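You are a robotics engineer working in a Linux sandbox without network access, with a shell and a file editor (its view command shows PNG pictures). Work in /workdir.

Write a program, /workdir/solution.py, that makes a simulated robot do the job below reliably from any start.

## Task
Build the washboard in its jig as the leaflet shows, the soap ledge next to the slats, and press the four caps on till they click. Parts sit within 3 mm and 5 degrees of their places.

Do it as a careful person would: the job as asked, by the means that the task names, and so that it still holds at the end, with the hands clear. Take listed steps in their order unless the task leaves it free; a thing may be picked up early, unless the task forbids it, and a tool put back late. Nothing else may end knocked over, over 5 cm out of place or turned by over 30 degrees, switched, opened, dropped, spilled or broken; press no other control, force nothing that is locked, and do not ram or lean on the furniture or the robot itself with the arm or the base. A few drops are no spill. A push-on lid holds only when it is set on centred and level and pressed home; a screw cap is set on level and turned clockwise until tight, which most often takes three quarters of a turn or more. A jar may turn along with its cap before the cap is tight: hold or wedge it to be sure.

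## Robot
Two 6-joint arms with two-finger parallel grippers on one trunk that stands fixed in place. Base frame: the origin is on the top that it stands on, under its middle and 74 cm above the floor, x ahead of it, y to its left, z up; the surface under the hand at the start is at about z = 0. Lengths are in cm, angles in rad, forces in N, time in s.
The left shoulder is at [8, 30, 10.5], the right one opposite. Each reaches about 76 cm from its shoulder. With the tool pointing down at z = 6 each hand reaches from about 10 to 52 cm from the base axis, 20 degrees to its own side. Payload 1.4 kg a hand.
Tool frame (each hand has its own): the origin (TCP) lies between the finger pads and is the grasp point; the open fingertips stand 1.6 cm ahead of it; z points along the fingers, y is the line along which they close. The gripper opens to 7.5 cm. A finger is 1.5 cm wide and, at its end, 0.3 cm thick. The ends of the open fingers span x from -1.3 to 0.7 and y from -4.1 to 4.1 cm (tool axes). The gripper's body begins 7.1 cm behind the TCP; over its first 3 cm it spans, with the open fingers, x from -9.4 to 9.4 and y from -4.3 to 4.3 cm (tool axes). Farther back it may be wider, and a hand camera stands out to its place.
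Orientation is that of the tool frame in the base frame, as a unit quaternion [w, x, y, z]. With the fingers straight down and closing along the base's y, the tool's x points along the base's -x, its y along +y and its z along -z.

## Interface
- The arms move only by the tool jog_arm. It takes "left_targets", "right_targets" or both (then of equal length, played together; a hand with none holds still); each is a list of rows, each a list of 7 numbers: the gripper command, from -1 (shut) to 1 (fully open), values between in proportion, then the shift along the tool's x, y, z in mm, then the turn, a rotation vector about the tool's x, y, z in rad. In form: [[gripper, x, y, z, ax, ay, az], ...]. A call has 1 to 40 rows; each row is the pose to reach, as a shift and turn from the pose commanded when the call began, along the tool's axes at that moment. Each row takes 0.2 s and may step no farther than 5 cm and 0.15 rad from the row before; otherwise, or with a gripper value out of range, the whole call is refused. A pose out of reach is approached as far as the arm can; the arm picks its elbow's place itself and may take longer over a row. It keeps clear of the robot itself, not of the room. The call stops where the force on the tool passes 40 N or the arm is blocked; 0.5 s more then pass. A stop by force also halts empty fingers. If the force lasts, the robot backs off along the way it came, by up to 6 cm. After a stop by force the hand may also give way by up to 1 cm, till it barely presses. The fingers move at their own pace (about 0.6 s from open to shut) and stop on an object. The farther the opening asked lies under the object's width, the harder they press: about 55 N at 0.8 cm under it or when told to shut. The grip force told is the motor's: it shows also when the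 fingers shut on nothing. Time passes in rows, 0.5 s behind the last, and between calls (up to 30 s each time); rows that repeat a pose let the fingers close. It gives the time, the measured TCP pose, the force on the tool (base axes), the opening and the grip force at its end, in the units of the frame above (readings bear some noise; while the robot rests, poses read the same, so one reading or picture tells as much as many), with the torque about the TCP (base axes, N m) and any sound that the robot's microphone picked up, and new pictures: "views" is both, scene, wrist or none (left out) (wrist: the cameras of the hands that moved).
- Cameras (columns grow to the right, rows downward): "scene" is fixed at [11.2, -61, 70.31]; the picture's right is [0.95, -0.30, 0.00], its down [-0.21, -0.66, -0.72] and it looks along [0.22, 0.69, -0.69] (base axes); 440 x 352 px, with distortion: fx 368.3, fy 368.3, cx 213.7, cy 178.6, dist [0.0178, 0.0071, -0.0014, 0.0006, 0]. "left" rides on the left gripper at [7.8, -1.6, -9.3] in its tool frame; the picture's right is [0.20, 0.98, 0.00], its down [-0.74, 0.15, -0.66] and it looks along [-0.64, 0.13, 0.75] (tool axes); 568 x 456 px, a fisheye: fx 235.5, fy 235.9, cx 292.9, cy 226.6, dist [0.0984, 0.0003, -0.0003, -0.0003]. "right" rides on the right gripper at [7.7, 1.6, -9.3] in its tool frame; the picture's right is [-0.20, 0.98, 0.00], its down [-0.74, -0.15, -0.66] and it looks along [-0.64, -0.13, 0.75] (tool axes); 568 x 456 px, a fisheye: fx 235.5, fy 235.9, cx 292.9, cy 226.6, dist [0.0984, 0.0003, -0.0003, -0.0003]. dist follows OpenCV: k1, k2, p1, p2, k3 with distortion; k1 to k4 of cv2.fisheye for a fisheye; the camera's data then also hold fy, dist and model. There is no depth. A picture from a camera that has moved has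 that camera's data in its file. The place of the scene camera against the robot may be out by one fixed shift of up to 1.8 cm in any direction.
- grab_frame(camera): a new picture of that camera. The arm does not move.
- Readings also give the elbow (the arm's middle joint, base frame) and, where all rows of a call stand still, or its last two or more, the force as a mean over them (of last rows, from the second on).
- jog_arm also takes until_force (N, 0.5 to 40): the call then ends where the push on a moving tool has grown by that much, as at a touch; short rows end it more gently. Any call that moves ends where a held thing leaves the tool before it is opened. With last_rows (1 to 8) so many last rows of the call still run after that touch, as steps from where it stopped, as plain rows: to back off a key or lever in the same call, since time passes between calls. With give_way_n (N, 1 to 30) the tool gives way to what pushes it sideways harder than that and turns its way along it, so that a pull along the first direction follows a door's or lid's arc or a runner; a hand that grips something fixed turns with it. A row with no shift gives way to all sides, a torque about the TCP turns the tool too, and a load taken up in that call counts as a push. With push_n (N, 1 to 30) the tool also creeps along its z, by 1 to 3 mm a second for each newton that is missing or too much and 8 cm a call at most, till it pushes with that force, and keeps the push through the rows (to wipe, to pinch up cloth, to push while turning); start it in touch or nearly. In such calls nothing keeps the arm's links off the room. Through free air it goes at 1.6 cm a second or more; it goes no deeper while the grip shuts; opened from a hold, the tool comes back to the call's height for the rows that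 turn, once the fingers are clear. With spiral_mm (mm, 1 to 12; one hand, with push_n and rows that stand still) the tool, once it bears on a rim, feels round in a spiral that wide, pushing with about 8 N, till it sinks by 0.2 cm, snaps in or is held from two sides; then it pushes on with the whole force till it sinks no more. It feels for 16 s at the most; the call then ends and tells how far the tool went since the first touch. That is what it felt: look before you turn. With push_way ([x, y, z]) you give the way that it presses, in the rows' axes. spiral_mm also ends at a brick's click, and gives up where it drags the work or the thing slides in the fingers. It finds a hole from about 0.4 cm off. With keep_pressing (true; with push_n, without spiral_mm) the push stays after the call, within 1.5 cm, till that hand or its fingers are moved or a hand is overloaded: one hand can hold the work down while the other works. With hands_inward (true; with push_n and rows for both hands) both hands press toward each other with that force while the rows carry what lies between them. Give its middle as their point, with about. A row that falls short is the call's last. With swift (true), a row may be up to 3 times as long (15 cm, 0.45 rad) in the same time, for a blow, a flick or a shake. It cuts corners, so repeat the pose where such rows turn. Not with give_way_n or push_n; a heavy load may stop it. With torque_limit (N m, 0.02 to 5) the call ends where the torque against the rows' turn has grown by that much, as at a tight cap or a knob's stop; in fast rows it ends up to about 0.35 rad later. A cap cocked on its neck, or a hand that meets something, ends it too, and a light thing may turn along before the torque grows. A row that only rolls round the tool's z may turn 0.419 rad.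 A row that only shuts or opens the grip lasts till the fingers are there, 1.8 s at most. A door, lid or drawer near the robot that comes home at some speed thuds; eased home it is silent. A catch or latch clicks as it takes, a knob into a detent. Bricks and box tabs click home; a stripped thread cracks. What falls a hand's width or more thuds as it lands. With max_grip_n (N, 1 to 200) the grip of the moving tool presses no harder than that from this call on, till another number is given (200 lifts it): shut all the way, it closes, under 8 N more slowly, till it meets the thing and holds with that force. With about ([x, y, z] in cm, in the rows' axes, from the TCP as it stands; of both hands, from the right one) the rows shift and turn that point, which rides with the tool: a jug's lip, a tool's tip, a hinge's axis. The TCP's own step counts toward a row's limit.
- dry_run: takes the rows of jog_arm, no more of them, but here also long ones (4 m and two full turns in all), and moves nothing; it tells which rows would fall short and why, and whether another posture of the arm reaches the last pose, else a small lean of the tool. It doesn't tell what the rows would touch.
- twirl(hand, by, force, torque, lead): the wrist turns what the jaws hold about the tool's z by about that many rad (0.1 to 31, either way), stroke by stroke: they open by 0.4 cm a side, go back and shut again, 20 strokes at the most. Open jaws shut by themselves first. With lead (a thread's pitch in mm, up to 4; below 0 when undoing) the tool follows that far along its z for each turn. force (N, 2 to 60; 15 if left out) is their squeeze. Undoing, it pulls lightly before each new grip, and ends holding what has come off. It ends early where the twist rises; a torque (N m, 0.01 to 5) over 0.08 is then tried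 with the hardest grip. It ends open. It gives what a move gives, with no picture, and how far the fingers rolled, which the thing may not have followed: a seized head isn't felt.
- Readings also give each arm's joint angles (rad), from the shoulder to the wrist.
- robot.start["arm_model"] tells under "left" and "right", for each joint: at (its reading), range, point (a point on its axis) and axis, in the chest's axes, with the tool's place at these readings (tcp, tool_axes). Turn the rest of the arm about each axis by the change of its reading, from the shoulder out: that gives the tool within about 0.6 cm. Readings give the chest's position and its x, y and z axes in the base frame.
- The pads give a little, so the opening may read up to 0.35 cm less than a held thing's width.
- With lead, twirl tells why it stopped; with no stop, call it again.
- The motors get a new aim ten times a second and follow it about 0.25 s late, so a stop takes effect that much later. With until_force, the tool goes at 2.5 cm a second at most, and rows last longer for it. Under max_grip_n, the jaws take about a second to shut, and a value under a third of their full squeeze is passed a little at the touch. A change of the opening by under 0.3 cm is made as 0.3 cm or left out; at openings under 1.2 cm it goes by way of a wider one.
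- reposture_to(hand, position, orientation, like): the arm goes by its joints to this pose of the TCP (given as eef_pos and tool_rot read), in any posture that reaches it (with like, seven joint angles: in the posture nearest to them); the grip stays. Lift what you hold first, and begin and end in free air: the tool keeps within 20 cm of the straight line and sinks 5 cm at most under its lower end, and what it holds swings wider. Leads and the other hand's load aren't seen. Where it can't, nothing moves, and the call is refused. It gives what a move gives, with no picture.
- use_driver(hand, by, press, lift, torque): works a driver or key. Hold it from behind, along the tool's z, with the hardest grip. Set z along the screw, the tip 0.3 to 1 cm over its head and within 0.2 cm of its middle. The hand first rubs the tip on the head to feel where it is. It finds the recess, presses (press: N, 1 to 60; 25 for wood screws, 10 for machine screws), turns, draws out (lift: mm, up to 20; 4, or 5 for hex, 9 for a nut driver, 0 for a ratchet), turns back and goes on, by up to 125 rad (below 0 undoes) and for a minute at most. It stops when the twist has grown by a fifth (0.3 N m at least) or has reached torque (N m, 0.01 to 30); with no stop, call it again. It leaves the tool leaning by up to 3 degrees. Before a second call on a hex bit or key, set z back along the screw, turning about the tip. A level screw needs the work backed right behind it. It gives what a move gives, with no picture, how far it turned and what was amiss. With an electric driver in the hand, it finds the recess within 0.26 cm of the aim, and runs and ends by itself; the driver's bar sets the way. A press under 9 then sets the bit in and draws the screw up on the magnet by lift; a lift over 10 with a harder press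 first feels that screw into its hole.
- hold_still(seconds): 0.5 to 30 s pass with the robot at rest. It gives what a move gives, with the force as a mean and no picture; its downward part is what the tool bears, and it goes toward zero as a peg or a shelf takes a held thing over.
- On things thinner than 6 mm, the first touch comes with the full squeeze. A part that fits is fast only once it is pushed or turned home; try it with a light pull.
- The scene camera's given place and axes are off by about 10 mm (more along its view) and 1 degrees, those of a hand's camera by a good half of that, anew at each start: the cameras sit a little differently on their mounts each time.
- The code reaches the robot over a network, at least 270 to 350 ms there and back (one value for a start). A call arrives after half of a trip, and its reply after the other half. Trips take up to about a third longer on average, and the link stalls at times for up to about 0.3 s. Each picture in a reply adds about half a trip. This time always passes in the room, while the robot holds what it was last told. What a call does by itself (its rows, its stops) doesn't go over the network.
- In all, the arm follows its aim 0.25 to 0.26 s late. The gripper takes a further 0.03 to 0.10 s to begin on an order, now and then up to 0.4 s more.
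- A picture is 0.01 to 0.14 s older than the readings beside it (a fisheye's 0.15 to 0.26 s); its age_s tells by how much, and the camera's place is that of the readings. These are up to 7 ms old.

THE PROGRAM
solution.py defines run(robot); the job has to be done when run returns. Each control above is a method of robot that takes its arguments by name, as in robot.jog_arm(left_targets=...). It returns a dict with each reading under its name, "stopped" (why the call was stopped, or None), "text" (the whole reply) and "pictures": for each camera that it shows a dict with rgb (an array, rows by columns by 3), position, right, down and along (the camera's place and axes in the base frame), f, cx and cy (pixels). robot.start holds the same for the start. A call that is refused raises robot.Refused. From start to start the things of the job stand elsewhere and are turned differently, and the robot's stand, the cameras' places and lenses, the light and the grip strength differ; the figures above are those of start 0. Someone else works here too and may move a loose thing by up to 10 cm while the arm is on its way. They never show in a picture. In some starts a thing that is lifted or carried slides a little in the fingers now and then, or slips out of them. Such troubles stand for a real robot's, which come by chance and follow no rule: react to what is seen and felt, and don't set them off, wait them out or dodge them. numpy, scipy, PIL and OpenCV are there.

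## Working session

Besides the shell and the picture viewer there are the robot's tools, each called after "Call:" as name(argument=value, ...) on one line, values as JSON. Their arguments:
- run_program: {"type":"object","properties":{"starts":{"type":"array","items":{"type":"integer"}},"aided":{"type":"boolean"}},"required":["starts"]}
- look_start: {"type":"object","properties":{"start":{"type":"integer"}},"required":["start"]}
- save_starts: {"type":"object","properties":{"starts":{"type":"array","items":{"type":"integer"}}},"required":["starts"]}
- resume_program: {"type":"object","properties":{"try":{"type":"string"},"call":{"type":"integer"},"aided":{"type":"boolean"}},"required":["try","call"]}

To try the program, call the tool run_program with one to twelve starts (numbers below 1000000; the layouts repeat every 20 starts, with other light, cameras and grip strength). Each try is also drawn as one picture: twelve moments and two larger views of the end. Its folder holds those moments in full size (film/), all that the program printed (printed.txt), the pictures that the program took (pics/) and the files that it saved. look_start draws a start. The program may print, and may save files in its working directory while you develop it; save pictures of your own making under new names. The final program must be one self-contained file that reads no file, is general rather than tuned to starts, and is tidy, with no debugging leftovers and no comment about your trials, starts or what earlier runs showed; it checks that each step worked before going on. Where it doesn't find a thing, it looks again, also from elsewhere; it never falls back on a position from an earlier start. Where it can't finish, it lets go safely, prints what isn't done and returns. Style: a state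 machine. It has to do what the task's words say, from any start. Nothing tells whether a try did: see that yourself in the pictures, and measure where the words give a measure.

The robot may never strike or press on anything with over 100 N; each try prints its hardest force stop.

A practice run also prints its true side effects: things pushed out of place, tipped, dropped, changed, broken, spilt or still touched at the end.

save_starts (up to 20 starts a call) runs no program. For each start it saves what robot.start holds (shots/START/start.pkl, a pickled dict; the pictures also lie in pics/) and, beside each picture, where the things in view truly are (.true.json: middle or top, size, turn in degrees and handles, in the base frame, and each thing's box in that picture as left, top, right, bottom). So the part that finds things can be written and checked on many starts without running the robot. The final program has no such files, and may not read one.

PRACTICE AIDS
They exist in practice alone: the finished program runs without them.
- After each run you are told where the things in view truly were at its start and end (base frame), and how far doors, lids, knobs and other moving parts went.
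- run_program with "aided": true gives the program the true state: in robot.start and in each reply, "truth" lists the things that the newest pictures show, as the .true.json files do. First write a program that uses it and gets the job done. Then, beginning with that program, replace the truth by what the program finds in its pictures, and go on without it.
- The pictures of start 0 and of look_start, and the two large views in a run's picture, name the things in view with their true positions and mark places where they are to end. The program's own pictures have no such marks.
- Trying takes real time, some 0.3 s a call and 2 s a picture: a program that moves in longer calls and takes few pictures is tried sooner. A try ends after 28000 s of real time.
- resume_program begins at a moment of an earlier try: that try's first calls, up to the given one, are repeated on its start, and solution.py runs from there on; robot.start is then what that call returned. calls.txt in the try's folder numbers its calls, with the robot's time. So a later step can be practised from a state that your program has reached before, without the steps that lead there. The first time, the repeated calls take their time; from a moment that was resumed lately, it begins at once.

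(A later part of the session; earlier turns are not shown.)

```bash
cd /workdir && cat src/p5.py
```

```text
# ---------------------------------------------------------------- the estimate of the scene

FIXTURES = ('jig', 'stile board', 'slat board')
INVENTORY = {'jig': 1, 'stile board': 1, 'slat board': 1, 'strip': 2, 'name board': 1, 'stile': 2, 'slat': 5, 'cap': 4}
EYE_ERRORS = np.r_[[0.55] * 3, [0.006] * 3]
DRIFT = np.array([0.04, 0.04, 0.004, 2e-4, 2e-4, 2e-3])
PLAY = np.array([0.06, 0.06, 0.03, 0.004, 0.002, 0.005])
NO_SHIFT = np.zeros((1, 3))
SLIDES = np.outer((0, -1, 1, -2, 2), (1, 0, 0))
MOUNT_SHIFTS = np.r_[NO_SHIFT, box(*[both(0.8)] * 3)]
CHANCE, NEAR_MISS = 0.4, 0.55


class Body:
    """A thing in the scene. Its pose is None till it is found, and is given in the tool's axes while it is held.

    The columns of jump are the twists by which it may have moved since the last picture; jump is None if it is
    taken to lie still. seat is its pose in the jig once it is built in.
    """

    def __init__(self, kind, first_slot):
        self.kind, self.shape, self.slot = kind, SHAPES[kind], first_slot + np.arange(6)
        self.pose = self.holder = self.seat = self.match = self.jump = self.last_seen = None
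        self.searches, self.checked, self.handled = 0, False, False

    @property
    def place(self):
        """The pose in the base frame, held or not."""
        return self.holder.tool @ self.pose if self.holder else self.pose

    @property
    def tumbled(self):
        return abs(self.pose[1, 2]) > 0.5 if self.holder else self.pose[2, 2] < 0.64

    @property
    def width(self):
        """What the fingers span when they hold it."""
        return HANDLING[self.kind].thickness if self.tumbled else HANDLING[self.kind].width


def tally(weight, met):
    """How many edge samples there are, the share of them that is met, and how far that exceeds chance or a near miss."""
    return SimpleNamespace(size=weight.sum(), support=weight @ met / (weight.sum() + 1e-9),
                           evidence=weight @ (met - CHANCE), merit=weight @ (met - NEAR_MISS))


def clearly_better(match, other):
    return match.merit > other.merit + 2 + 0.02 * other.size


class World:
    """All things and both arms' errors, with their joint covariance."""

    def __init__(self, robot):
        own = np.r_[ARM_ERRORS, EYE_ERRORS]
        self.arms = [Arm(robot, name, number * len(own)) for number, name in enumerate(('left', 'right'))]
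        kinds = [kind for kind, count in INVENTORY.items() for _ in range(count)]
        self.bodies = [Body(kind, 2 * len(own) + 6 * number) for number, kind in enumerate(kinds)]
        self.jig = self.bodies[0]
        self.cov = np.diag(np.r_[own, own, np.ones(6 * len(kinds))] ** 2)

    def known(self):
        return [body for body in self.bodies if body.pose is not None]

    def missing(self):
        return [body for body in self.bodies if body.pose is None and body.seat is None]

    def lying(self, without=None):
        """Shape and pose of all known things that no hand holds, and of the leaflet, wall and washing."""
        items = [(body.shape, body.pose) for body in self.known() if not body.holder and body is not without]
        return items + [(SURROUNDINGS, frame) for shape, frame in items if shape is self.jig.shape]

    def fade(self, slot, keep, spread):
        self.cov[slot] *= keep
        self.cov[:, slot] *= keep
        self.cov[slot, slot] += np.square(spread)

    def put(self, body, frame, spread, jump=None, holder=None):
        """Sets a body's pose anew. The spreads are given in level axes, or in the tool's if the body is held."""
        for arm in self.arms:
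            arm.load = body if arm is holder else None if arm.load is body else arm.load
        axes = np.eye(6) if frame is None else adjoint(inv(frame)) if holder else level_axes(frame)
        body.pose, body.holder, body.jump = frame, holder, None if jump is None else axes * jump
        body.handled |= bool(holder)
        self.fade(body.slot, 0, 0)
        self.cov[np.ix_(body.slot, body.slot)] = axes * np.square(spread) @ axes.T

    def anchor(self, body):
        """Takes a built-in body to lie on its seat in the jig, within the play that it has there."""
        body.pose, body.jump, carry = self.jig.pose @ body.seat, None, adjoint(inv(body.seat))
        self.cov[body.slot] = carry @ self.cov[self.jig.slot]
        self.cov[:, body.slot] = self.cov[:, self.jig.slot] @ carry.T
        self.fade(body.slot, 1, PLAY)

    def lose(self, body):
        """Forgets a body's pose. If it was last found without being handled since, the same search goes on."""
        if body.last_seen is None or body.handled:
            body.last_seen, body.searches, body.handled = body.place[:2, 3], 0, False
        for lost in [body] + [part for part in self.known() if part.seat is not None and body is self.jig]:
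            self.put(lost, None, 1)

    def prior(self):
        return np.zeros(len(self.cov)), np.linalg.cholesky(self.cov + 1e-12 * np.eye(len(self.cov)))

    def correct(self, state, cov):
        for arm in self.arms:
            arm.errors, arm.eye = arm.errors + state[arm.error_slot], arm.eye @ step(state[arm.eye_slot])
        for body in self.known():
            body.pose = body.pose @ step(state[body.slot])
        self.cov = cov

    def commit(self, view, belief):
        state, root = belief
        self.correct(state, root @ root.T)
        view.camera = self.layout(view)[0]

    def layout(self, view, state=None):
        """The camera's pose, and the hand and the known bodies in its axes, with the state added."""
        arm, state = view.arm, np.zeros(len(self.cov)) if state is None else state
        eye = arm.eye @ step(state[arm.eye_slot])
        camera = view.read @ step(view.basis @ (arm.errors + state[arm.error_slot])) @ eye
        items = [(shape, inv(eye) @ frame) for shape, frame in hand_items(view.width)]
        items += [(body.shape, inv(eye if body.holder else camera) @ body.pose @ step(state[body.slot]))
                  for body in self.known()]
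        return camera, items

    def fit(self, view, belief, group):
        """Matches the group's edges, or with no group the fingers'. A large correction needs more support."""
        arm, owners = view.arm, [None] * 3 + self.known()
        wanted = [owners.index(body) for body in group] or [0, 1]
        fitted, reach, moved = belief, WIDE_REACH, 0
        while True:
            camera, items = self.layout(view, fitted[0])
            edges = visible_edges(arm.lens, items, inv(camera), wanted, 3 if reach < 8 else 5)
            if len(edges.item) < 8:
                fitted, met, edges.weight = belief, 0 * edges.weight, 0 * edges.weight
                break
            rows = np.zeros((len(edges.item), len(self.cov)))
            rows[:, arm.eye_slot] = -twist_rows(edges, slice(None), np.eye(4))
            for number, body in zip(wanted, group):
                chosen = edges.item == number
                rows[np.ix_(chosen, body.slot)] = twist_rows(edges, chosen, items[number][1])
                if not body.holder:
                    carried = rows[np.ix_(chosen, arm.eye_slot)] @ adjoint(inv(arm.eye)) @ view.basis
                    rows[np.ix_(chosen, arm.error_slot)] = carried
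            doubt = np.percentile(np.linalg.norm(rows @ belief[1], axis=1), 80)
            reach = reach if reach == FINE_REACH else int(np.clip(4 * doubt, FINE_REACH + 2, reach))
            offsets, quality = edge_candidates(view.image, edges, reach)
            *fitted, met = anneal(rows, edges.weight, offsets + (rows @ fitted[0])[:, None], quality,
                                  *belief, fitted[0], reach)
            if reach == FINE_REACH:
                moved = np.percentile(np.abs(rows @ (fitted[0] - belief[0])), 80)
                break
            reach = max(FINE_REACH, reach // 3)
        match = tally(edges.weight, met)
        return SimpleNamespace(belief=fitted, items=items, number=wanted[0], edges=edges, met=met, match=match,
                               sound=match.support > (NEAR_MISS if moved > 8 else CHANCE),
                               matches=[tally(edges.weight * (edges.item == number), met) for number in wanted])

    def follow(self, view, belief, group, slot, jump, shifts):
        """Fits the group, and again as if the slot had jumped, after each of the shifts."""
        best = steady = self.fit(view, belief, group)
        axes = np.eye(len(self.cov))[:, slot]
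        for shift in shifts:
            fit = self.fit(view, (belief[0] + axes[:, :3] @ shift, np.c_[belief[1], axes @ jump]), group)
            if clearly_better(fit.match, steady.match) and fit.match.merit > best.match.merit:
                best = fit
        for body, match in zip(group, best.matches):
            body.match = match
        return best, best is not steady

    def look(self, arm):
        """Takes a picture and brings the estimate up to date with it. Things that it belies are lost."""
        view = arm.picture()
        wobble, keep = arm.error_slot[-6:], arm.memory(view.read)
        arm.errors[-6:] *= keep
        arm.last_look = view.read
        self.fade(wobble, keep, WOBBLE * np.sqrt(1 - keep ** 2))
        for body in self.bodies:
            if body.seat is not None and self.jig.pose is not None:
                self.anchor(body)
            elif not body.holder:
                self.fade(body.slot, 1, DRIFT)
        belief = self.prior()
        if view.width > FULL_OPENING - 0.2:
            belief = self.follow(view, belief, [], arm.eye_slot, np.diag(EYE_ERRORS), MOUNT_SHIFTS)[0].belief
        still = [body for body in self.known() if body.jump is None]
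        if still:
            fit, _ = self.follow(view, belief, still, wobble, np.diag(4 * WOBBLE), NO_SHIFT)
            belief = fit.belief if fit.sound else belief
        for body in self.known():
            if body.jump is not None:
                shifts = SLIDES if body.holder and body.kind != 'cap' else NO_SHIFT
                fit, jumped = self.follow(view, belief, [body], body.slot, body.jump, shifts)
                news = jumped or not body.holder or (body.kind != 'cap' and not body.checked)
                belief, body.checked = fit.belief if news and fit.sound else belief, bool(body.holder)
        self.commit(view, belief)
        for body in self.known():
            if body.seat is None and not body.holder and body.match.support < 0.25:
                if body.match.size > max(12, 0.5 * full_size(view, body)):
                    self.lose(body)
        return view


def full_size(view, body):
    """About how many edge samples the body's outline would give if nothing hid it."""
    distance = np.linalg.norm((view.camera - body.pose)[:3, 3])
    return 2 * (body.shape.high - body.shape.low)[:2].sum() * view.arm.lens.focal[0] / distance / 3


# ---------------------------------------------------------------- searching a picture

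CELL = 0.25
BENCH = np.array([[4., -64.], [62., 56.]])
BENCH_MIDDLE = np.array([33., 0.])
LOOKALIKES = [('wood', 'table'), ('blue',), ('teal', 'mint'), ('plate',), ('yellow',), ('white',)]
PAINT_GROUPS = np.array([[name in names for names in LOOKALIKES] for name in PAINTS])
HOME = {'stile board': ('jig', (0, 26)), 'stile': ('stile board', 0), 'strip': ('stile board', 0),
        'slat board': ('jig', (0, -26)), 'name board': ('slat board', (5, 3)), 'slat': ('slat board', (0, 3)),
        'cap': ('slat board', (0, -8))}
NEAR_SEARCHES = 7
LIKELY_SHIFTS = {'stile': [(-3, 0, 0), (3, 0, 0)], 'slat': [(-2, 0, 0), (2, 0, 0)], 'name board': [(0, 1.4, 0)]}
FIXTURE_SPREAD = np.array([1.5, 1.5, 0.01, 5e-4, 5e-4, 0.06])
PART_SPREAD = np.array([0.9, 0.5, 0.4, 0.05, 0.04, 0.04])
FALLEN_SPREAD = np.array([0.9, 0.5, 0.5, 0.2, 0.06, 0.04])
ROLLS = {'slat': (36, 90, 117), 'stile': (90,), 'strip': (90,)}
CAP_SPREAD = np.array([0.4, 0.4, 0.12, 0.01, 0.01, 0.15])
SKIN = 0.1


def grain(tones):
    """Strength and direction of the edges in a map, as two channels of the doubled angle."""
    down, right = np.gradient(cv2.GaussianBlur(tones, (0, 0), 0.6), axis=(0, 1))
    pair = np.dstack([(right ** 2 - down ** 2).sum(2), 2 * (right * down).sum(2)])
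    return cv2.GaussianBlur(pair / (np.linalg.norm(pair, axis=2, keepdims=True) + 0.01), (0, 0), 1.0)


def paint_shares(tones):
    return paint_odds(tones) @ PAINT_GROUPS


def from_above(points, items):
    """Height and paint of the highest thing over each (x, y)."""
    middle = points.reshape(-1, 2).mean(0)
    eye = inv(pose(*middle, 2000))
    rays = np.c_[points.reshape(-1, 2) - middle, np.full(points.size // 2, -2000.)] / 2000
    depth, _, paint, _ = cast(rays, [(shape, eye @ frame) for shape, frame in items], eye)
    return (2000 - depth).reshape(points.shape[:-1]), paint.reshape(points.shape[:-1])


@functools.cache
def template(kind):
    """The weights of the paint and edge channels for the top view of a kind of part."""
    half = int(np.hypot(*SHAPES[kind].high[:2]) / CELL) + 5
    y, x = (np.indices((2 * half + 1,) * 2) - half) * CELL
    height, paint = from_above(np.dstack([x, y]), [(SHAPES[kind], pose(z=1))])
    inside = height > 0.1
    ring = (cv2.dilate(np.uint8(inside), np.ones((7, 7))) > 0) & ~inside
    masks = PAINT_GROUPS[paint] & inside[..., None]
    areas = masks.sum((0, 1))
    paints = (masks / np.maximum(areas, 1) - ring[..., None] / ring.sum()) * np.sqrt(areas) / np.sqrt(areas).sum()
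    edges = grain(np.dstack([0.4 * height, TONES[paint]]))
    return np.dstack([paints, 2 * edges / np.linalg.norm(edges, axis=2).sum()]).astype(np.float32)


def explained(world, view):
    """The known things' edge samples, how well each is met, and a picture fresh that is 0 where they run, else 1."""
    camera, items = world.layout(view)
    edges = visible_edges(view.arm.lens, items, inv(camera), range(len(items)), 1.5)
    offsets, quality = edge_candidates(view.image, edges, FINE_REACH)
    total = (quality * np.exp(-0.5 * offsets ** 2)).sum(1)
    edges.met, edges.fresh = total / (total + CLUTTER), np.ones(view.image.shape[:2], np.float32)
    for pixel in edges.pixel.round().astype(int):
        cv2.circle(edges.fresh, tuple(pixel.tolist()), 2, 0, -1)
    return edges


def top_view(world, view, height, corners):
    """Paint and edge channels of what the known things don't explain in the picture, laid onto a level plane."""
    y, x = np.mgrid[corners[0, 1]:corners[1, 1]:CELL, corners[0, 0]:corners[1, 0]:CELL]
    local = apply(inv(view.camera), np.dstack([x, y, np.full(x.shape, height)]))
    pixels, distance = view.arm.lens.project(local), np.linalg.norm(local, axis=2)
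    tones = tone(sample(cv2.GaussianBlur(view.image, (0, 0), 0.8), pixels))
    items = world.layout(view)[1][:3] + [(shape, inv(view.camera) @ frame) for shape, frame in world.lying()]
    _, who, paint, _ = cast((local / distance[..., None]).reshape(-1, 3), items, inv(view.camera))
    screens = [number for number, (shape, _) in enumerate(items) if number < 3 or shape is SURROUNDINGS]
    hidden = cv2.dilate(np.uint8(np.isin(who, screens)).reshape(x.shape), np.ones((3, 3))) > 0
    shown = view.arm.lens.shows(pixels) & ~hidden & (distance < 3 * (view.camera[2, 3] - height))
    channels = [paint_shares(tones) * ~PAINT_GROUPS[paint.reshape(x.shape)],
                grain(tones) * sample(explained(world, view).fresh, pixels)[..., None]]
    return (np.dstack(channels) * shown[..., None]).astype(np.float32)


def matches(channels, kind, yaws, count):
    """The best few (x, y, yaw) of the kind's template in the channels, in cm from their corner."""
    weights = template(kind)
    used = np.flatnonzero(np.abs(weights).sum((0, 1)) > 0)
    size, half = len(weights), len(weights) // 2
    full = [cv2.getOptimalDFTSize(max(size, side + half)) for side in channels.shape[:2]]
    spectra = rfft2(channels[..., used], full, axes=(0, 1))
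    scores = []
    for yaw in yaws:
        spin = cv2.getRotationMatrix2D((half, half), -yaw / DEG, 1)
        turned = np.dstack([cv2.warpAffine(weights[..., k], spin, (size, size)) for k in used])
        turned[..., -2:] = turned[..., -2:] @ pose(yaw=2 * yaw)[:2, :2].T
        score = irfft2((spectra * rfft2(turned[::-1, ::-1], full, axes=(0, 1))).sum(2), full)
        scores.append(score[half:half + channels.shape[0], half:half + channels.shape[1]])
    scores, found = np.array(scores), []
    for _ in range(count):
        turn, row, column = np.unravel_index(scores.argmax(), scores.shape)
        if scores[turn, row, column] < 0.15:
            break
        found.append((column * CELL, row * CELL, yaws[turn]))
        alike = np.abs(wrap(2 * (yaws - yaws[turn]))) < 24 * DEG
        scores[alike, max(0, row - 6):row + 7, max(0, column - 6):column + 7] = 0
    return found


def stances(body):
    """The turns that leave a part's top view much the same. A long part that was lost may have rolled over."""
    if body.kind == 'cap':
        return [np.eye(4), DOWN, *pose(yaw=np.arange(12) * 30 * DEG) @ pose(pitch=np.pi / 2)]
    ways = [np.eye(4), HALF_TURN] if body.kind in ('stile', 'name board') else [np.eye(4)]
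    rolls = () if body.last_seen is None else ROLLS.get(body.kind, ())
    return [way @ pose(roll=roll * DEG) for way in ways for roll in (0, *rolls, *np.negative(rolls))]


def resting(world, body, frame):
    """The pose in which the body would rest on the known things, at the frame's place and turn."""
    def floor_at(points):
        height, paint = from_above(points[:, :2], world.lying(body))
        return np.where(paint == PAINT['brass'], 0, height) + SKIN

    if body.kind in FIXTURES:
        return raised(frame, -frame[2, 3])
    if body.kind == 'cap':
        floor = np.median(floor_at(lathe(*frame[:2, 3], [(0.55, 0)], 5)))
        return raised(frame, floor - apply(frame, body.shape.points)[:, 2].min())
    level = pose(*frame[:2, 3], yaw=course(frame))
    turn = inv(raised(level, frame[2, 3])) @ frame
    points = apply(turn, body.shape.points[::3]) * (0.98, 0.6, 1)
    least = floor_at(apply(level, points)) - points[:, 2]
    height, slope = linprog([1, 0], -np.c_[np.ones(len(points)), points[:, 0]], -least, bounds=(None, None)).x
    return level @ pose(z=height, pitch=-np.arctan(slope)) @ turn


def resting_in_sight(world, view, body, point, turn):
    """The pose in which the body would rest, so turned, with its middle on the line of sight to the point."""
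    sight = point - view.camera[:3, 3]
    for _ in range(2):
        frame = resting(world, body, pose(*point) @ turn @ pose(*-body.shape.middle))
        point = point + sight * (apply(frame, body.shape.middle)[0, 2] - point[2]) / min(sight[2], -1)
    return frame


def paint_agreement(view, fit):
    """How well the picture's colours agree with the fitted part's, in the worst of its middle and its ends."""
    low, high = fit.edges.pixel.min(0), fit.edges.pixel.max(0)
    stride = np.sqrt(np.prod(high - low + 1)) / 60
    pixels = np.c_[tuple(grid(np.arange(low[0], high[0], stride), np.arange(low[1], high[1], stride)))]
    rays, (shape, frame) = view.arm.lens.rays(pixels), fit.items[fit.number]
    depth, who, paint, _ = cast(rays, fit.items, inv(view.camera))
    zones = np.digitize(apply(inv(frame), rays * depth[:, None])[:, 0], both(max(1, shape.high[0] - 2)))
    cells = ((zones == np.arange(3)[:, None]) & (who == fit.number)).astype(float)
    shares, groups = paint_shares(tone(sample(view.image, pixels[None])))[0], PAINT_GROUPS[paint]
    slack = 0.1 * cells.sum(1, keepdims=True) + 1
    return ((cells @ (shares * groups) + slack) / (cells @ groups + slack)).min()


def borne_out(world, view, body):
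    """Whether the picture shows the body where it is taken to lie, by its edges and by its colours."""
    fit = world.fit(view, world.prior(), [body])
    return fit.match.support > NEAR_MISS and paint_agreement(view, fit) > 0.45


def likeness(view, fit):
    """How much better the fitted cap, shaded and with its hole, explains its pixels than the ground about it does."""
    lens, frame = view.arm.lens, fit.items[fit.number][1]
    offsets = np.c_[tuple(grid(*[np.linspace(-2, 2, 45)] * 2))]
    pixels = lens.project(frame[:3, 3]) + offsets * lens.focal / np.linalg.norm(frame[:3, 3])
    _, who, paint, normal = cast(lens.rays(pixels), fit.items, inv(view.camera))
    tones, own = tone(sample(view.image, pixels[None]))[0], who == fit.number
    ground, tones = tones[np.hypot(*offsets.T) > 1.45][::3], tones[own]
    normal, white = normal[own], paint[own] == PAINT['white']
    basis = np.c_[normal, np.ones(len(normal)), np.abs(normal @ frame[:3, 2]) > 0.5]
    dimmer = basis @ np.linalg.lstsq(basis[white], tones[white].mean(1), rcond=None)[0] - tones.mean(1)
    miss = np.where(white, dimmer, np.minimum(dimmer - 0.3, 0))
    as_cap = np.exp(-0.5 * (miss ** 2 + 3 * tones.var(1)) / 0.08 ** 2)
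    as_ground = np.exp(-0.5 * ((tones[:, None] - ground) ** 2).sum(2) / 0.1 ** 2).mean(1)
    return np.log((as_cap + 0.02) / (as_ground + 0.02)).sum() / 20


def novelty(view, known, fit):
    """The tally of a fit's edges that no known thing explains, and of the known edges that it would hide."""
    own = fit.edges.weight * known.fresh[tuple(fit.edges.pixel.round().astype(int).T[::-1])]
    depth, who, _, _ = cast(view.arm.lens.rays(known.pixel), fit.items, inv(view.camera))
    hidden = (who == fit.number) & (depth < np.linalg.norm(known.point, axis=1) - 0.1)
    return tally(np.r_[own, known.weight[hidden] / 2], np.r_[fit.met, 1 - known.met[hidden]])


def trials(world, view, body, guesses):
    """Fits of the body from each sighting in each of its stances, as far as the picture bears them out."""
    fixture = body.kind in FIXTURES
    spread = PART_SPREAD if body.last_seen is None else FALLEN_SPREAD
    spread = FIXTURE_SPREAD if fixture else CAP_SPREAD if body.kind == 'cap' else spread
    before, cov, fits = (body.pose, body.jump), world.cov.copy(), []
    body.pose = None
    known = explained(world, view)
    for (point, yaw), stance in itertools.product(guesses, stances(body)):
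        guess = resting_in_sight(world, view, body, point, pose(yaw=yaw) @ stance)
        world.put(body, guess, spread)
        fit = world.fit(view, world.prior(), [body])
        fit.kind, fit.guess, fit.pose = body.kind, guess, guess @ step(fit.belief[0][body.slot])
        fit.news = novelty(view, known, fit)
        fit.shown = view.arm.sees(view.camera @ inv(view.arm.eye), apply(fit.pose, body.shape.outline)).mean()
        if fit.news.support > (0.45 if fixture else 0.5) and fit.news.size > 0.35 * full_size(view, body):
            fit.paints = 1 if fixture else paint_agreement(view, fit)
            if body.kind == 'cap':
                fit.paints = min(1, 1.5 * fit.paints)
                fit.news.merit = fit.match.merit = fit.match.merit + likeness(view, fit)
            fits += [fit] * int(fit.paints > (0.45 if body.kind == 'cap' else 0.2))
    (body.pose, body.jump), world.cov = before, cov
    return fits


def adopt(world, view, body, fit):
    body.pose, body.match = fit.guess, fit.match
    world.commit(view, fit.belief)


def convincing(world, body, fit):
    """Whether enough of a fit is in view, and for a part, whether it matches well and lies clear of other things."""
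    if body.kind in FIXTURES:
        return fit.shown > (0.4 if body is world.jig else 0.72)
    good = body.kind == 'cap' or (fit.news.support > 0.62 and fit.paints > 0.5)
    return good and fit.shown > 0.72 and clearance(world.lying(body), fit.pose, body.shape.outline, 0) > -0.4


def overlap(fit, other):
    """Whether two fitted things lie one over the other."""
    spine = np.linspace(-0.9, 0.9, 21)[:, None] * (SHAPES[fit.kind].high[0], 0, 0)
    local = apply(inv(other.pose) @ fit.pose, spine)
    return (np.abs(local[:, :2]) < SHAPES[other.kind].high[:2]).all(1).any()


def nearby(kind, frame):
    """The frame as a sighting, and the shifted ones at which this kind of part looks much the same."""
    points = apply(frame, SHAPES[kind].middle + ([(0, 0, 0)] + LIKELY_SHIFTS.get(kind, [])))
    return [(point, course(frame)) for point in points]


def refined(world, view, body, frame):
    """The best fit about the frame, which is followed for as long as it moves on; None if there is none."""
    def worth(fit):
        return fit.news.merit * (1 if fit.kind == 'cap' else fit.paints)

    best = None
    for _ in range(3):
        best = max(filter(None, [best, *trials(world, view, body, nearby(body.kind, frame))]), key=worth, default=None)
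        if not best or np.linalg.norm((best.pose - frame)[:3, 3]) < 0.5:
            break
        frame = best.pose
    return best


def reconsider(world, view, body):
    """Takes the body to be in another stance, or a little way off, if a close view clearly says so."""
    fits = [fit for fit in trials(world, view, body, nearby(body.kind, body.pose)) if fit.paints > 0.45]
    best = max(fits, key=lambda fit: fit.match.merit, default=None)
    same = [fit.match for fit in fits if fit.pose[:3, 2] @ body.pose[:3, 2] > 0.9]
    if best and all(clearly_better(best.match, match) for match in (same if body.kind == 'cap' else [body.match])):
        adopt(world, view, body, best)


def expected_place(world, body):
    """Where a missing body was last seen, else where it belongs; None while that can't be told."""
    if body.last_seen is not None or body is world.jig:
        return BENCH_MIDDLE if body.last_seen is None else body.last_seen
    kind, offset = HOME[body.kind]
    return next((home.pose[:2, 3] + offset for home in world.known() if home.kind == kind), None)


def sightings(world, view, body):
    """Pairs of a point and a yaw at which the picture may show the missing body's middle."""
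    middle, fixture = expected_place(world, body), body.kind in FIXTURES
    if middle is None:
        return []
    area = BENCH if body.searches >= NEAR_SEARCHES else np.clip([middle - 24, middle + 24], *BENCH)
    height = 1.7 if body.kind in ('jig', 'cap') else 0.7 if fixture else 2.5
    yaws = np.arange(-45, 46, 3) if fixture else np.zeros(1) if body.kind == 'cap' else np.arange(-90, 90, 4)
    channels = top_view(world, view, height, area)
    count = 2 + sum(other.kind == body.kind for other in world.missing())
    return [(np.r_[area[0] + (x, y), height], yaw) for x, y, yaw in matches(channels, body.kind, yaws * DEG, count)]


def search(world, view):
    """Looks for all missing things in the picture. Where two fit the same place, only the better one counts."""
    for kinds in (FIXTURES[:1], FIXTURES[1:], HANDLING):
        sought = {body.kind: body for body in world.missing()[::-1] if body.kind in kinds}
        rivals = [fit for body in sought.values() for fit in trials(world, view, body, sightings(world, view, body))]
        rivals.sort(key=lambda fit: -fit.news.evidence * fit.paints)
        for number, rival in enumerate(rivals):
            body = next((body for body in world.missing() if body.kind == rival.kind), None)
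            if body and not any(overlap(rival, better) for better in rivals[:number]):
                best = refined(world, view, body, rival.pose)
                if best and convincing(world, body, best):
                    adopt(world, view, body, best)
```

```bash
cd /workdir && cat src/p1.py
```

```text
"""Builds the washboard in its jig, guided by the hand cameras.

Every part has a solid model. The models' edges are matched to each picture, and a Kalman filter keeps
the places of the parts together with the errors of the arms' readings. A state machine takes the parts
in the leaflet's order: find, grip, carry, seat, let go, check.

Lengths are in cm and angles in rad. A pose is a 4 x 4 matrix. A twist is a shift and a rotation vector
in a pose's own axes. The x axis of a long part runs along it, and its origin is on its underside.
"""
import functools
import itertools
from types import SimpleNamespace

import cv2
import numpy as np
from scipy.fft import irfft2, rfft2
from scipy.ndimage import gaussian_filter1d
from scipy.optimize import linprog
from scipy.spatial import ConvexHull
from scipy.spatial.transform import Rotation

DEG = np.pi / 180


# ---------------------------------------------------------------- poses

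def step(twist):
    """The pose, or stack of poses, that a twist leads to."""
    twist = np.asarray(twist, float)
    out = np.zeros(twist.shape[:-1] + (4, 4))
    turns = Rotation.from_rotvec(twist[..., 3:].reshape(-1, 3).copy()).as_matrix()
    out[..., :3, :3] = turns.reshape(twist.shape[:-1] + (3, 3))
    out[..., :3, 3] = twist[..., :3]
    out[..., 3, 3] = 1
    return out


def pose(x=0., y=0., z=0., roll=0., pitch=0., yaw=0.):
    """The pose of a shift and a rotation vector; arrays give a stack of poses."""
    return step(np.stack(np.broadcast_arrays(x, y, z, roll, pitch, yaw), -1))


def framed(position, rotation):
    return step(np.r_[position, rotation.as_rotvec()])


def inv(frame):
    return np.linalg.inv(frame)


def diff(first, second):
    """The twist that leads from the first pose to the second."""
    between = inv(first) @ second
    turns = Rotation.from_matrix(between[..., :3, :3].reshape(-1, 3, 3)).as_rotvec()
    return np.concatenate([between[..., :3, 3], turns.reshape(between.shape[:-2] + (3,))], -1)


def apply(frame, points):
    return np.asarray(points, float) @ frame[..., :3, :3].swapaxes(-1, -2) + frame[..., None, :3, 3]


def adjoint(frame):
    """The matrix that takes a twist from the frame's own axes to those it is given in."""
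    turn = frame[:3, :3]
    return np.block([[turn, np.cross(frame[:3, 3], turn.T).T], [np.zeros((3, 3)), turn]])


def heading(frame):
    """The angle of the frame about the vertical, told by its y axis."""
    return np.arctan2(-frame[..., 0, 1], frame[..., 1, 1])


def course(frame):
    """The angle of the frame about the vertical, told by its x axis, so that it holds for a rolled part."""
    return np.arctan2(frame[1, 0], frame[0, 0])


def wrap(angle):
    return (angle + np.pi) % (2 * np.pi) - np.pi


def level_axes(frame):
    """The matrix that takes a twist to the frame's own axes from level ones of the same course."""
    return adjoint(inv(frame) @ pose(*frame[:3, 3], yaw=course(frame)))


def raised(frame, height):
    return pose(z=height) @ frame


def drawn_up(tool, distance):
    """The tool's pose when it is drawn up in the plane of its pads."""
    way = np.eye(3)[2] - tool[2, 1] * tool[:3, 1]
    return pose(*distance * way / np.linalg.norm(way)) @ tool


def grid(*values):
    """All combinations of the values, one array for each argument."""
    return [column.ravel() for column in np.meshgrid(*values, indexing='ij')]


DOWN = pose(pitch=np.pi)
HALF_TURN = pose(yaw=np.pi)


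# ---------------------------------------------------------------- solid models

PAINTS = dict(table=(150, 136, 104), wood=(150, 131, 96), blue=(46, 67, 88), teal=(66, 126, 121),
              mint=(70, 140, 134), plate=(82, 66, 60), yellow=(172, 149, 46), brass=(150, 118, 36),
              white=(195, 196, 188), black=(42, 44, 44), hole=(8, 16, 16))
PAINT = {name: number for number, name in enumerate(PAINTS)}


def tone(rgb):
    return np.log(np.maximum(rgb, 0) + 12)


COLOURS = np.array(list(PAINTS.values()), float)
TONES = tone(COLOURS)


def box(xs, ys, zs):
    return np.array(list(itertools.product(xs, ys, zs)), float)


def both(size):
    return -size, size


def lathe(x, y, profile, sides=12):
    """A round piece about the vertical through (x, y), from (radius, height) pairs."""
    angle = np.arange(sides) * 2 * np.pi / sides
    rim = np.c_[np.cos(angle), np.sin(angle), np.zeros(sides)] * 2 / (1 + np.cos(np.pi / sides))
    return np.vstack([rim * radius + (x, y, z) for radius, z in profile])


def bar(xs, ys, zs, radius):
    """A box whose upright and upper edges are rounded."""
    points = []
    for (x, sx), (y, sy) in itertools.product(zip(xs, (-1, 1)), zip(ys, (-1, 1))):
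        core = np.array([x - sx * radius, y - sy * radius, zs[1] - radius])
        for around, up in zip(*grid(np.linspace(0, np.pi / 2, 4), np.linspace(0, np.pi / 2, 4))):
            way = np.array([sx * np.cos(around) * np.cos(up), sy * np.sin(around) * np.cos(up), np.sin(up)])
            points.append(core + radius * way)
            if up == 0:
                points.append([*points[-1][:2], zs[0]])
    return np.unique(np.round(points, 9), axis=0)


class Shape:
    """Convex pieces, each given as (corners, paint, weight of its edges), with points along their edges."""

    def __init__(self, pieces):
        self.pieces, rows = [], []
        for corners, paint, weight in pieces:
            hull = ConvexHull(corners)
            _, first, face = np.unique(hull.equations.round(5) + 0., axis=0, return_index=True, return_inverse=True)
            planes = hull.equations[first]
            self.pieces.append((planes, PAINT[paint], corners.min(0), corners.max(0)))
            for (a, m), b in np.ndenumerate(hull.neighbors):
                if face[a] < face[b]:
                    start, end = corners[np.delete(hull.simplices[a], m)]
                    length = np.linalg.norm(end - start)
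                    count = max(1, round(length / 0.12))
                    same = np.r_[(end - start) / length, planes[face[a], :3], planes[face[b], :3],
                                 length / count, weight]
                    rows.append(np.c_[np.linspace(start, end, 2 * count + 1)[1::2], np.tile(same, (count, 1))])
        rows = np.vstack(rows)
        self.points, self.tangent, self.normal_a, self.normal_b = np.split(rows[:, :12], 4, axis=1)
        self.length, self.weight = rows[:, 12], rows[:, 13]
        self.sharp = (self.normal_a * self.normal_b).sum(1) < 0.75
        self.low = np.min([piece[2] for piece in self.pieces], 0)
        self.high = np.max([piece[3] for piece in self.pieces], 0)
        self.middle = np.average(self.points, 0, self.length) * (0, 0, 1)
        self.outline = self.points[np.unique((self.points / 0.6).round(), axis=0, return_index=True)[1]]

    def distance(self, points, limit):
        """About how far the points, in the shape's axes, lie outside it, up to the limit."""
        out = np.full(len(points), float(limit))
        near = np.flatnonzero(((points > self.low - limit) & (points < self.high + limit)).all(1))
        for planes, _, low, high in self.pieces:
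            close = near[((points[near] > low - limit) & (points[near] < high + limit)).all(1)]
            out[close] = np.minimum(out[close], (points[close] @ planes[:, :3].T + planes[:, 3]).max(1))
        return out


STILE_Y = 7.3
STUD_X = (-10.4, 12.8)
SLAT_X = (4.3, 1.3, -1.7, -4.7, -7.7)
NAME_X = 8.75
PLATE_TOP, NOTCH_FLOOR, STILE_TOP, STRIP_TOP, STUD_TOP = 1.8, 2.6, 3.4, 4.3, 5.1
KEEL = 5.9
CAP_RADIUS, CAP_HALF = 0.9, 0.75


def build_shapes():
    jig = [(box(both(15.25), both(10.47), (0, 1.7)), 'plate', 1)]
    for end, y in itertools.product((-1, 1), both(STILE_Y)):
        jig.append((box((end * 14.07, end * 14.8), (y - 1.98, y + 1.98), (1.7, 2.55)), 'yellow', 1))
        jig += [(box((end * 11.64, end * 14.07), (y + side * 1.26, y + side * 1.98), (1.7, 2.55)), 'yellow', 1)
                for side in (-1, 1)]
    blocks = [(-14, -9.06), (11.52, 14)] + [(x + 1.345, x + 1.655) for x in SLAT_X]
    stile = [(box(both(14), both(1.2), (0, 0.63)), 'wood', 1)]
    stile += [(box(xs, both(1.2), (0.63, 1.48)), 'wood', 1) for xs in blocks]
    for x in STUD_X:
        stile.append((lathe(x, 0, [(0.385, 1.48), (0.385, 2.3), (0.26, 2.42)]), 'brass', 1))
        stile.append((lathe(x, 0, [(0.26, 2.42), (0.26, 3.13), (0.16, 3.25)]), 'brass', 1))
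    strip = [(box(both(12.8), both(1.2), (0, 0.85)), 'teal', 1)]
    strip += [(lathe(x, 0, [(0.45, 0.848), (0.45, 0.852)], 16), 'hole', 1) for x in both(11.6)]
    slat = [(box(both(8.5), both(1.3), (0, 0.71)), 'wood', 1),
            (bar(both(5.94), both(0.59), (0.71, 2.09), 0.46), 'wood', 0.5),
            (box(both(KEEL), both(0.59), (-0.5, 0)), 'wood', 1)]
    name = [(box(both(8.5), both(2.7), (0, 0.71)), 'wood', 1),
            (bar(both(5.93), (-2.53, -1.45), (0.71, 2.05), 0.36), 'wood', 0.5),
            (box(both(KEEL), (-2.53, -1.45), (-0.5, 0)), 'wood', 0),
            (box(both(5.89), (-1.06, 2.55), (0.71, 0.714)), 'mint', 1)]
    dome = [(CAP_RADIUS, -CAP_HALF), (CAP_RADIUS, 0.45), (0.63, 0.603), (0.315, 0.713)]
    cap = [(lathe(0, 0, dome, 20), 'white', 1), (lathe(0, 0, [(0.3, -0.752), (0.3, -0.748)]), 'black', 1)]
    stile_board = [(box(both(15), both(10.5), (0, 0.63)), 'blue', 1)]
    stile_board += [(box((x - 0.48, x + 0.48), both(10), (0.63, 1.48)), 'wood', 0.4) for x in both(9.03)]
    slat_board = [(box(both(15), both(12), (0, 0.65)), 'blue', 1)]
    slat_board += [(box((-14.3, 15.05), (y - 0.47, y + 0.47), (0.65, 1.5)), 'wood', 0.4) for y in (-4.3, 10.3)]
    slat_board += [(lathe(x, -9.8, [(0.18, 0.65), (0.18, 1.1)], 8), 'wood', 0) for x in (-11, -6, -1, 4)]
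    pieces = {'jig': jig, 'stile board': stile_board, 'slat board': slat_board, 'stile': stile,
              'name board': name, 'slat': slat, 'strip': strip, 'cap': cap}
    return {kind: Shape(parts) for kind, parts in pieces.items()}


def finger_shape(side):
    """A finger in the tool's axes, with its pad at y = 0."""
    levels = [box((0.7, far), (side * inner, side * outer), [z]) for z, far, inner, outer in
              ((1.6, -0.51, 0, 0.26), (-1.09, -2.84, 0.07, 0.74), (-4.7, -6.1, 0.31, 2.24), (-6.1, -6.1, 0.31, 2.5))]
    return Shape([(np.vstack(levels[i:i + 2]), 'black', weight) for i, weight in enumerate((1, 1, 0))])


SHAPES = build_shapes()
SURROUNDINGS = Shape([(np.vstack([box((16.3, 50), both(30), [0]), box((34, 50), both(30), [30])]), 'white', 0),
                      (box(both(50), (55, 60), (0, 50)), 'white', 0),
                      (box(both(50), (-90, -50), (0, 6)), 'white', 0)])
FINGERS = {side: finger_shape(side) for side in (-1, 1)}
PALM = Shape([(box((-5.5, 1.0), both(4.6), (-9, -5.9)), 'black', 0),
              (box((-5, 0.9), both(6.2), (-6.9, -5.9)), 'black', 0),
              (box(both(3), both(3), (-16, -9)), 'black', 0)])
HAND_BACK = np.c_[tuple(grid(np.linspace(-9.4, 9.4, 13), np.linspace(-4.3, 4.3, 7), [-7.1]))]
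HAND_CORNERS = np.r_[box((-5.5, 1), both(4.6), (-9, -5.9)), box([7.8], both(1.6), [-9.3])]
FINGER_TIP = 1.6
FULL_OPENING = 7.5


def hand_points(opening):
    """Points on the outside of the hand, in the tool's axes."""
    return np.vstack([FINGERS[side].outline + (0, side * opening / 2, 0) for side in (-1, 1)] + [HAND_BACK])


def clearance(items, frames, points, limit):
    """How far the points, carried by each of the frames, stay from the table and the items, up to the limit."""
    points = apply(frames, points)
    flat = points.reshape(-1, 3)
    distances = [shape.distance(apply(inv(frame), flat), limit) for shape, frame in items]
    return np.min(distances + [np.minimum(flat[:, 2], limit)], 0).reshape(points.shape[:-1]).min(-1)
```

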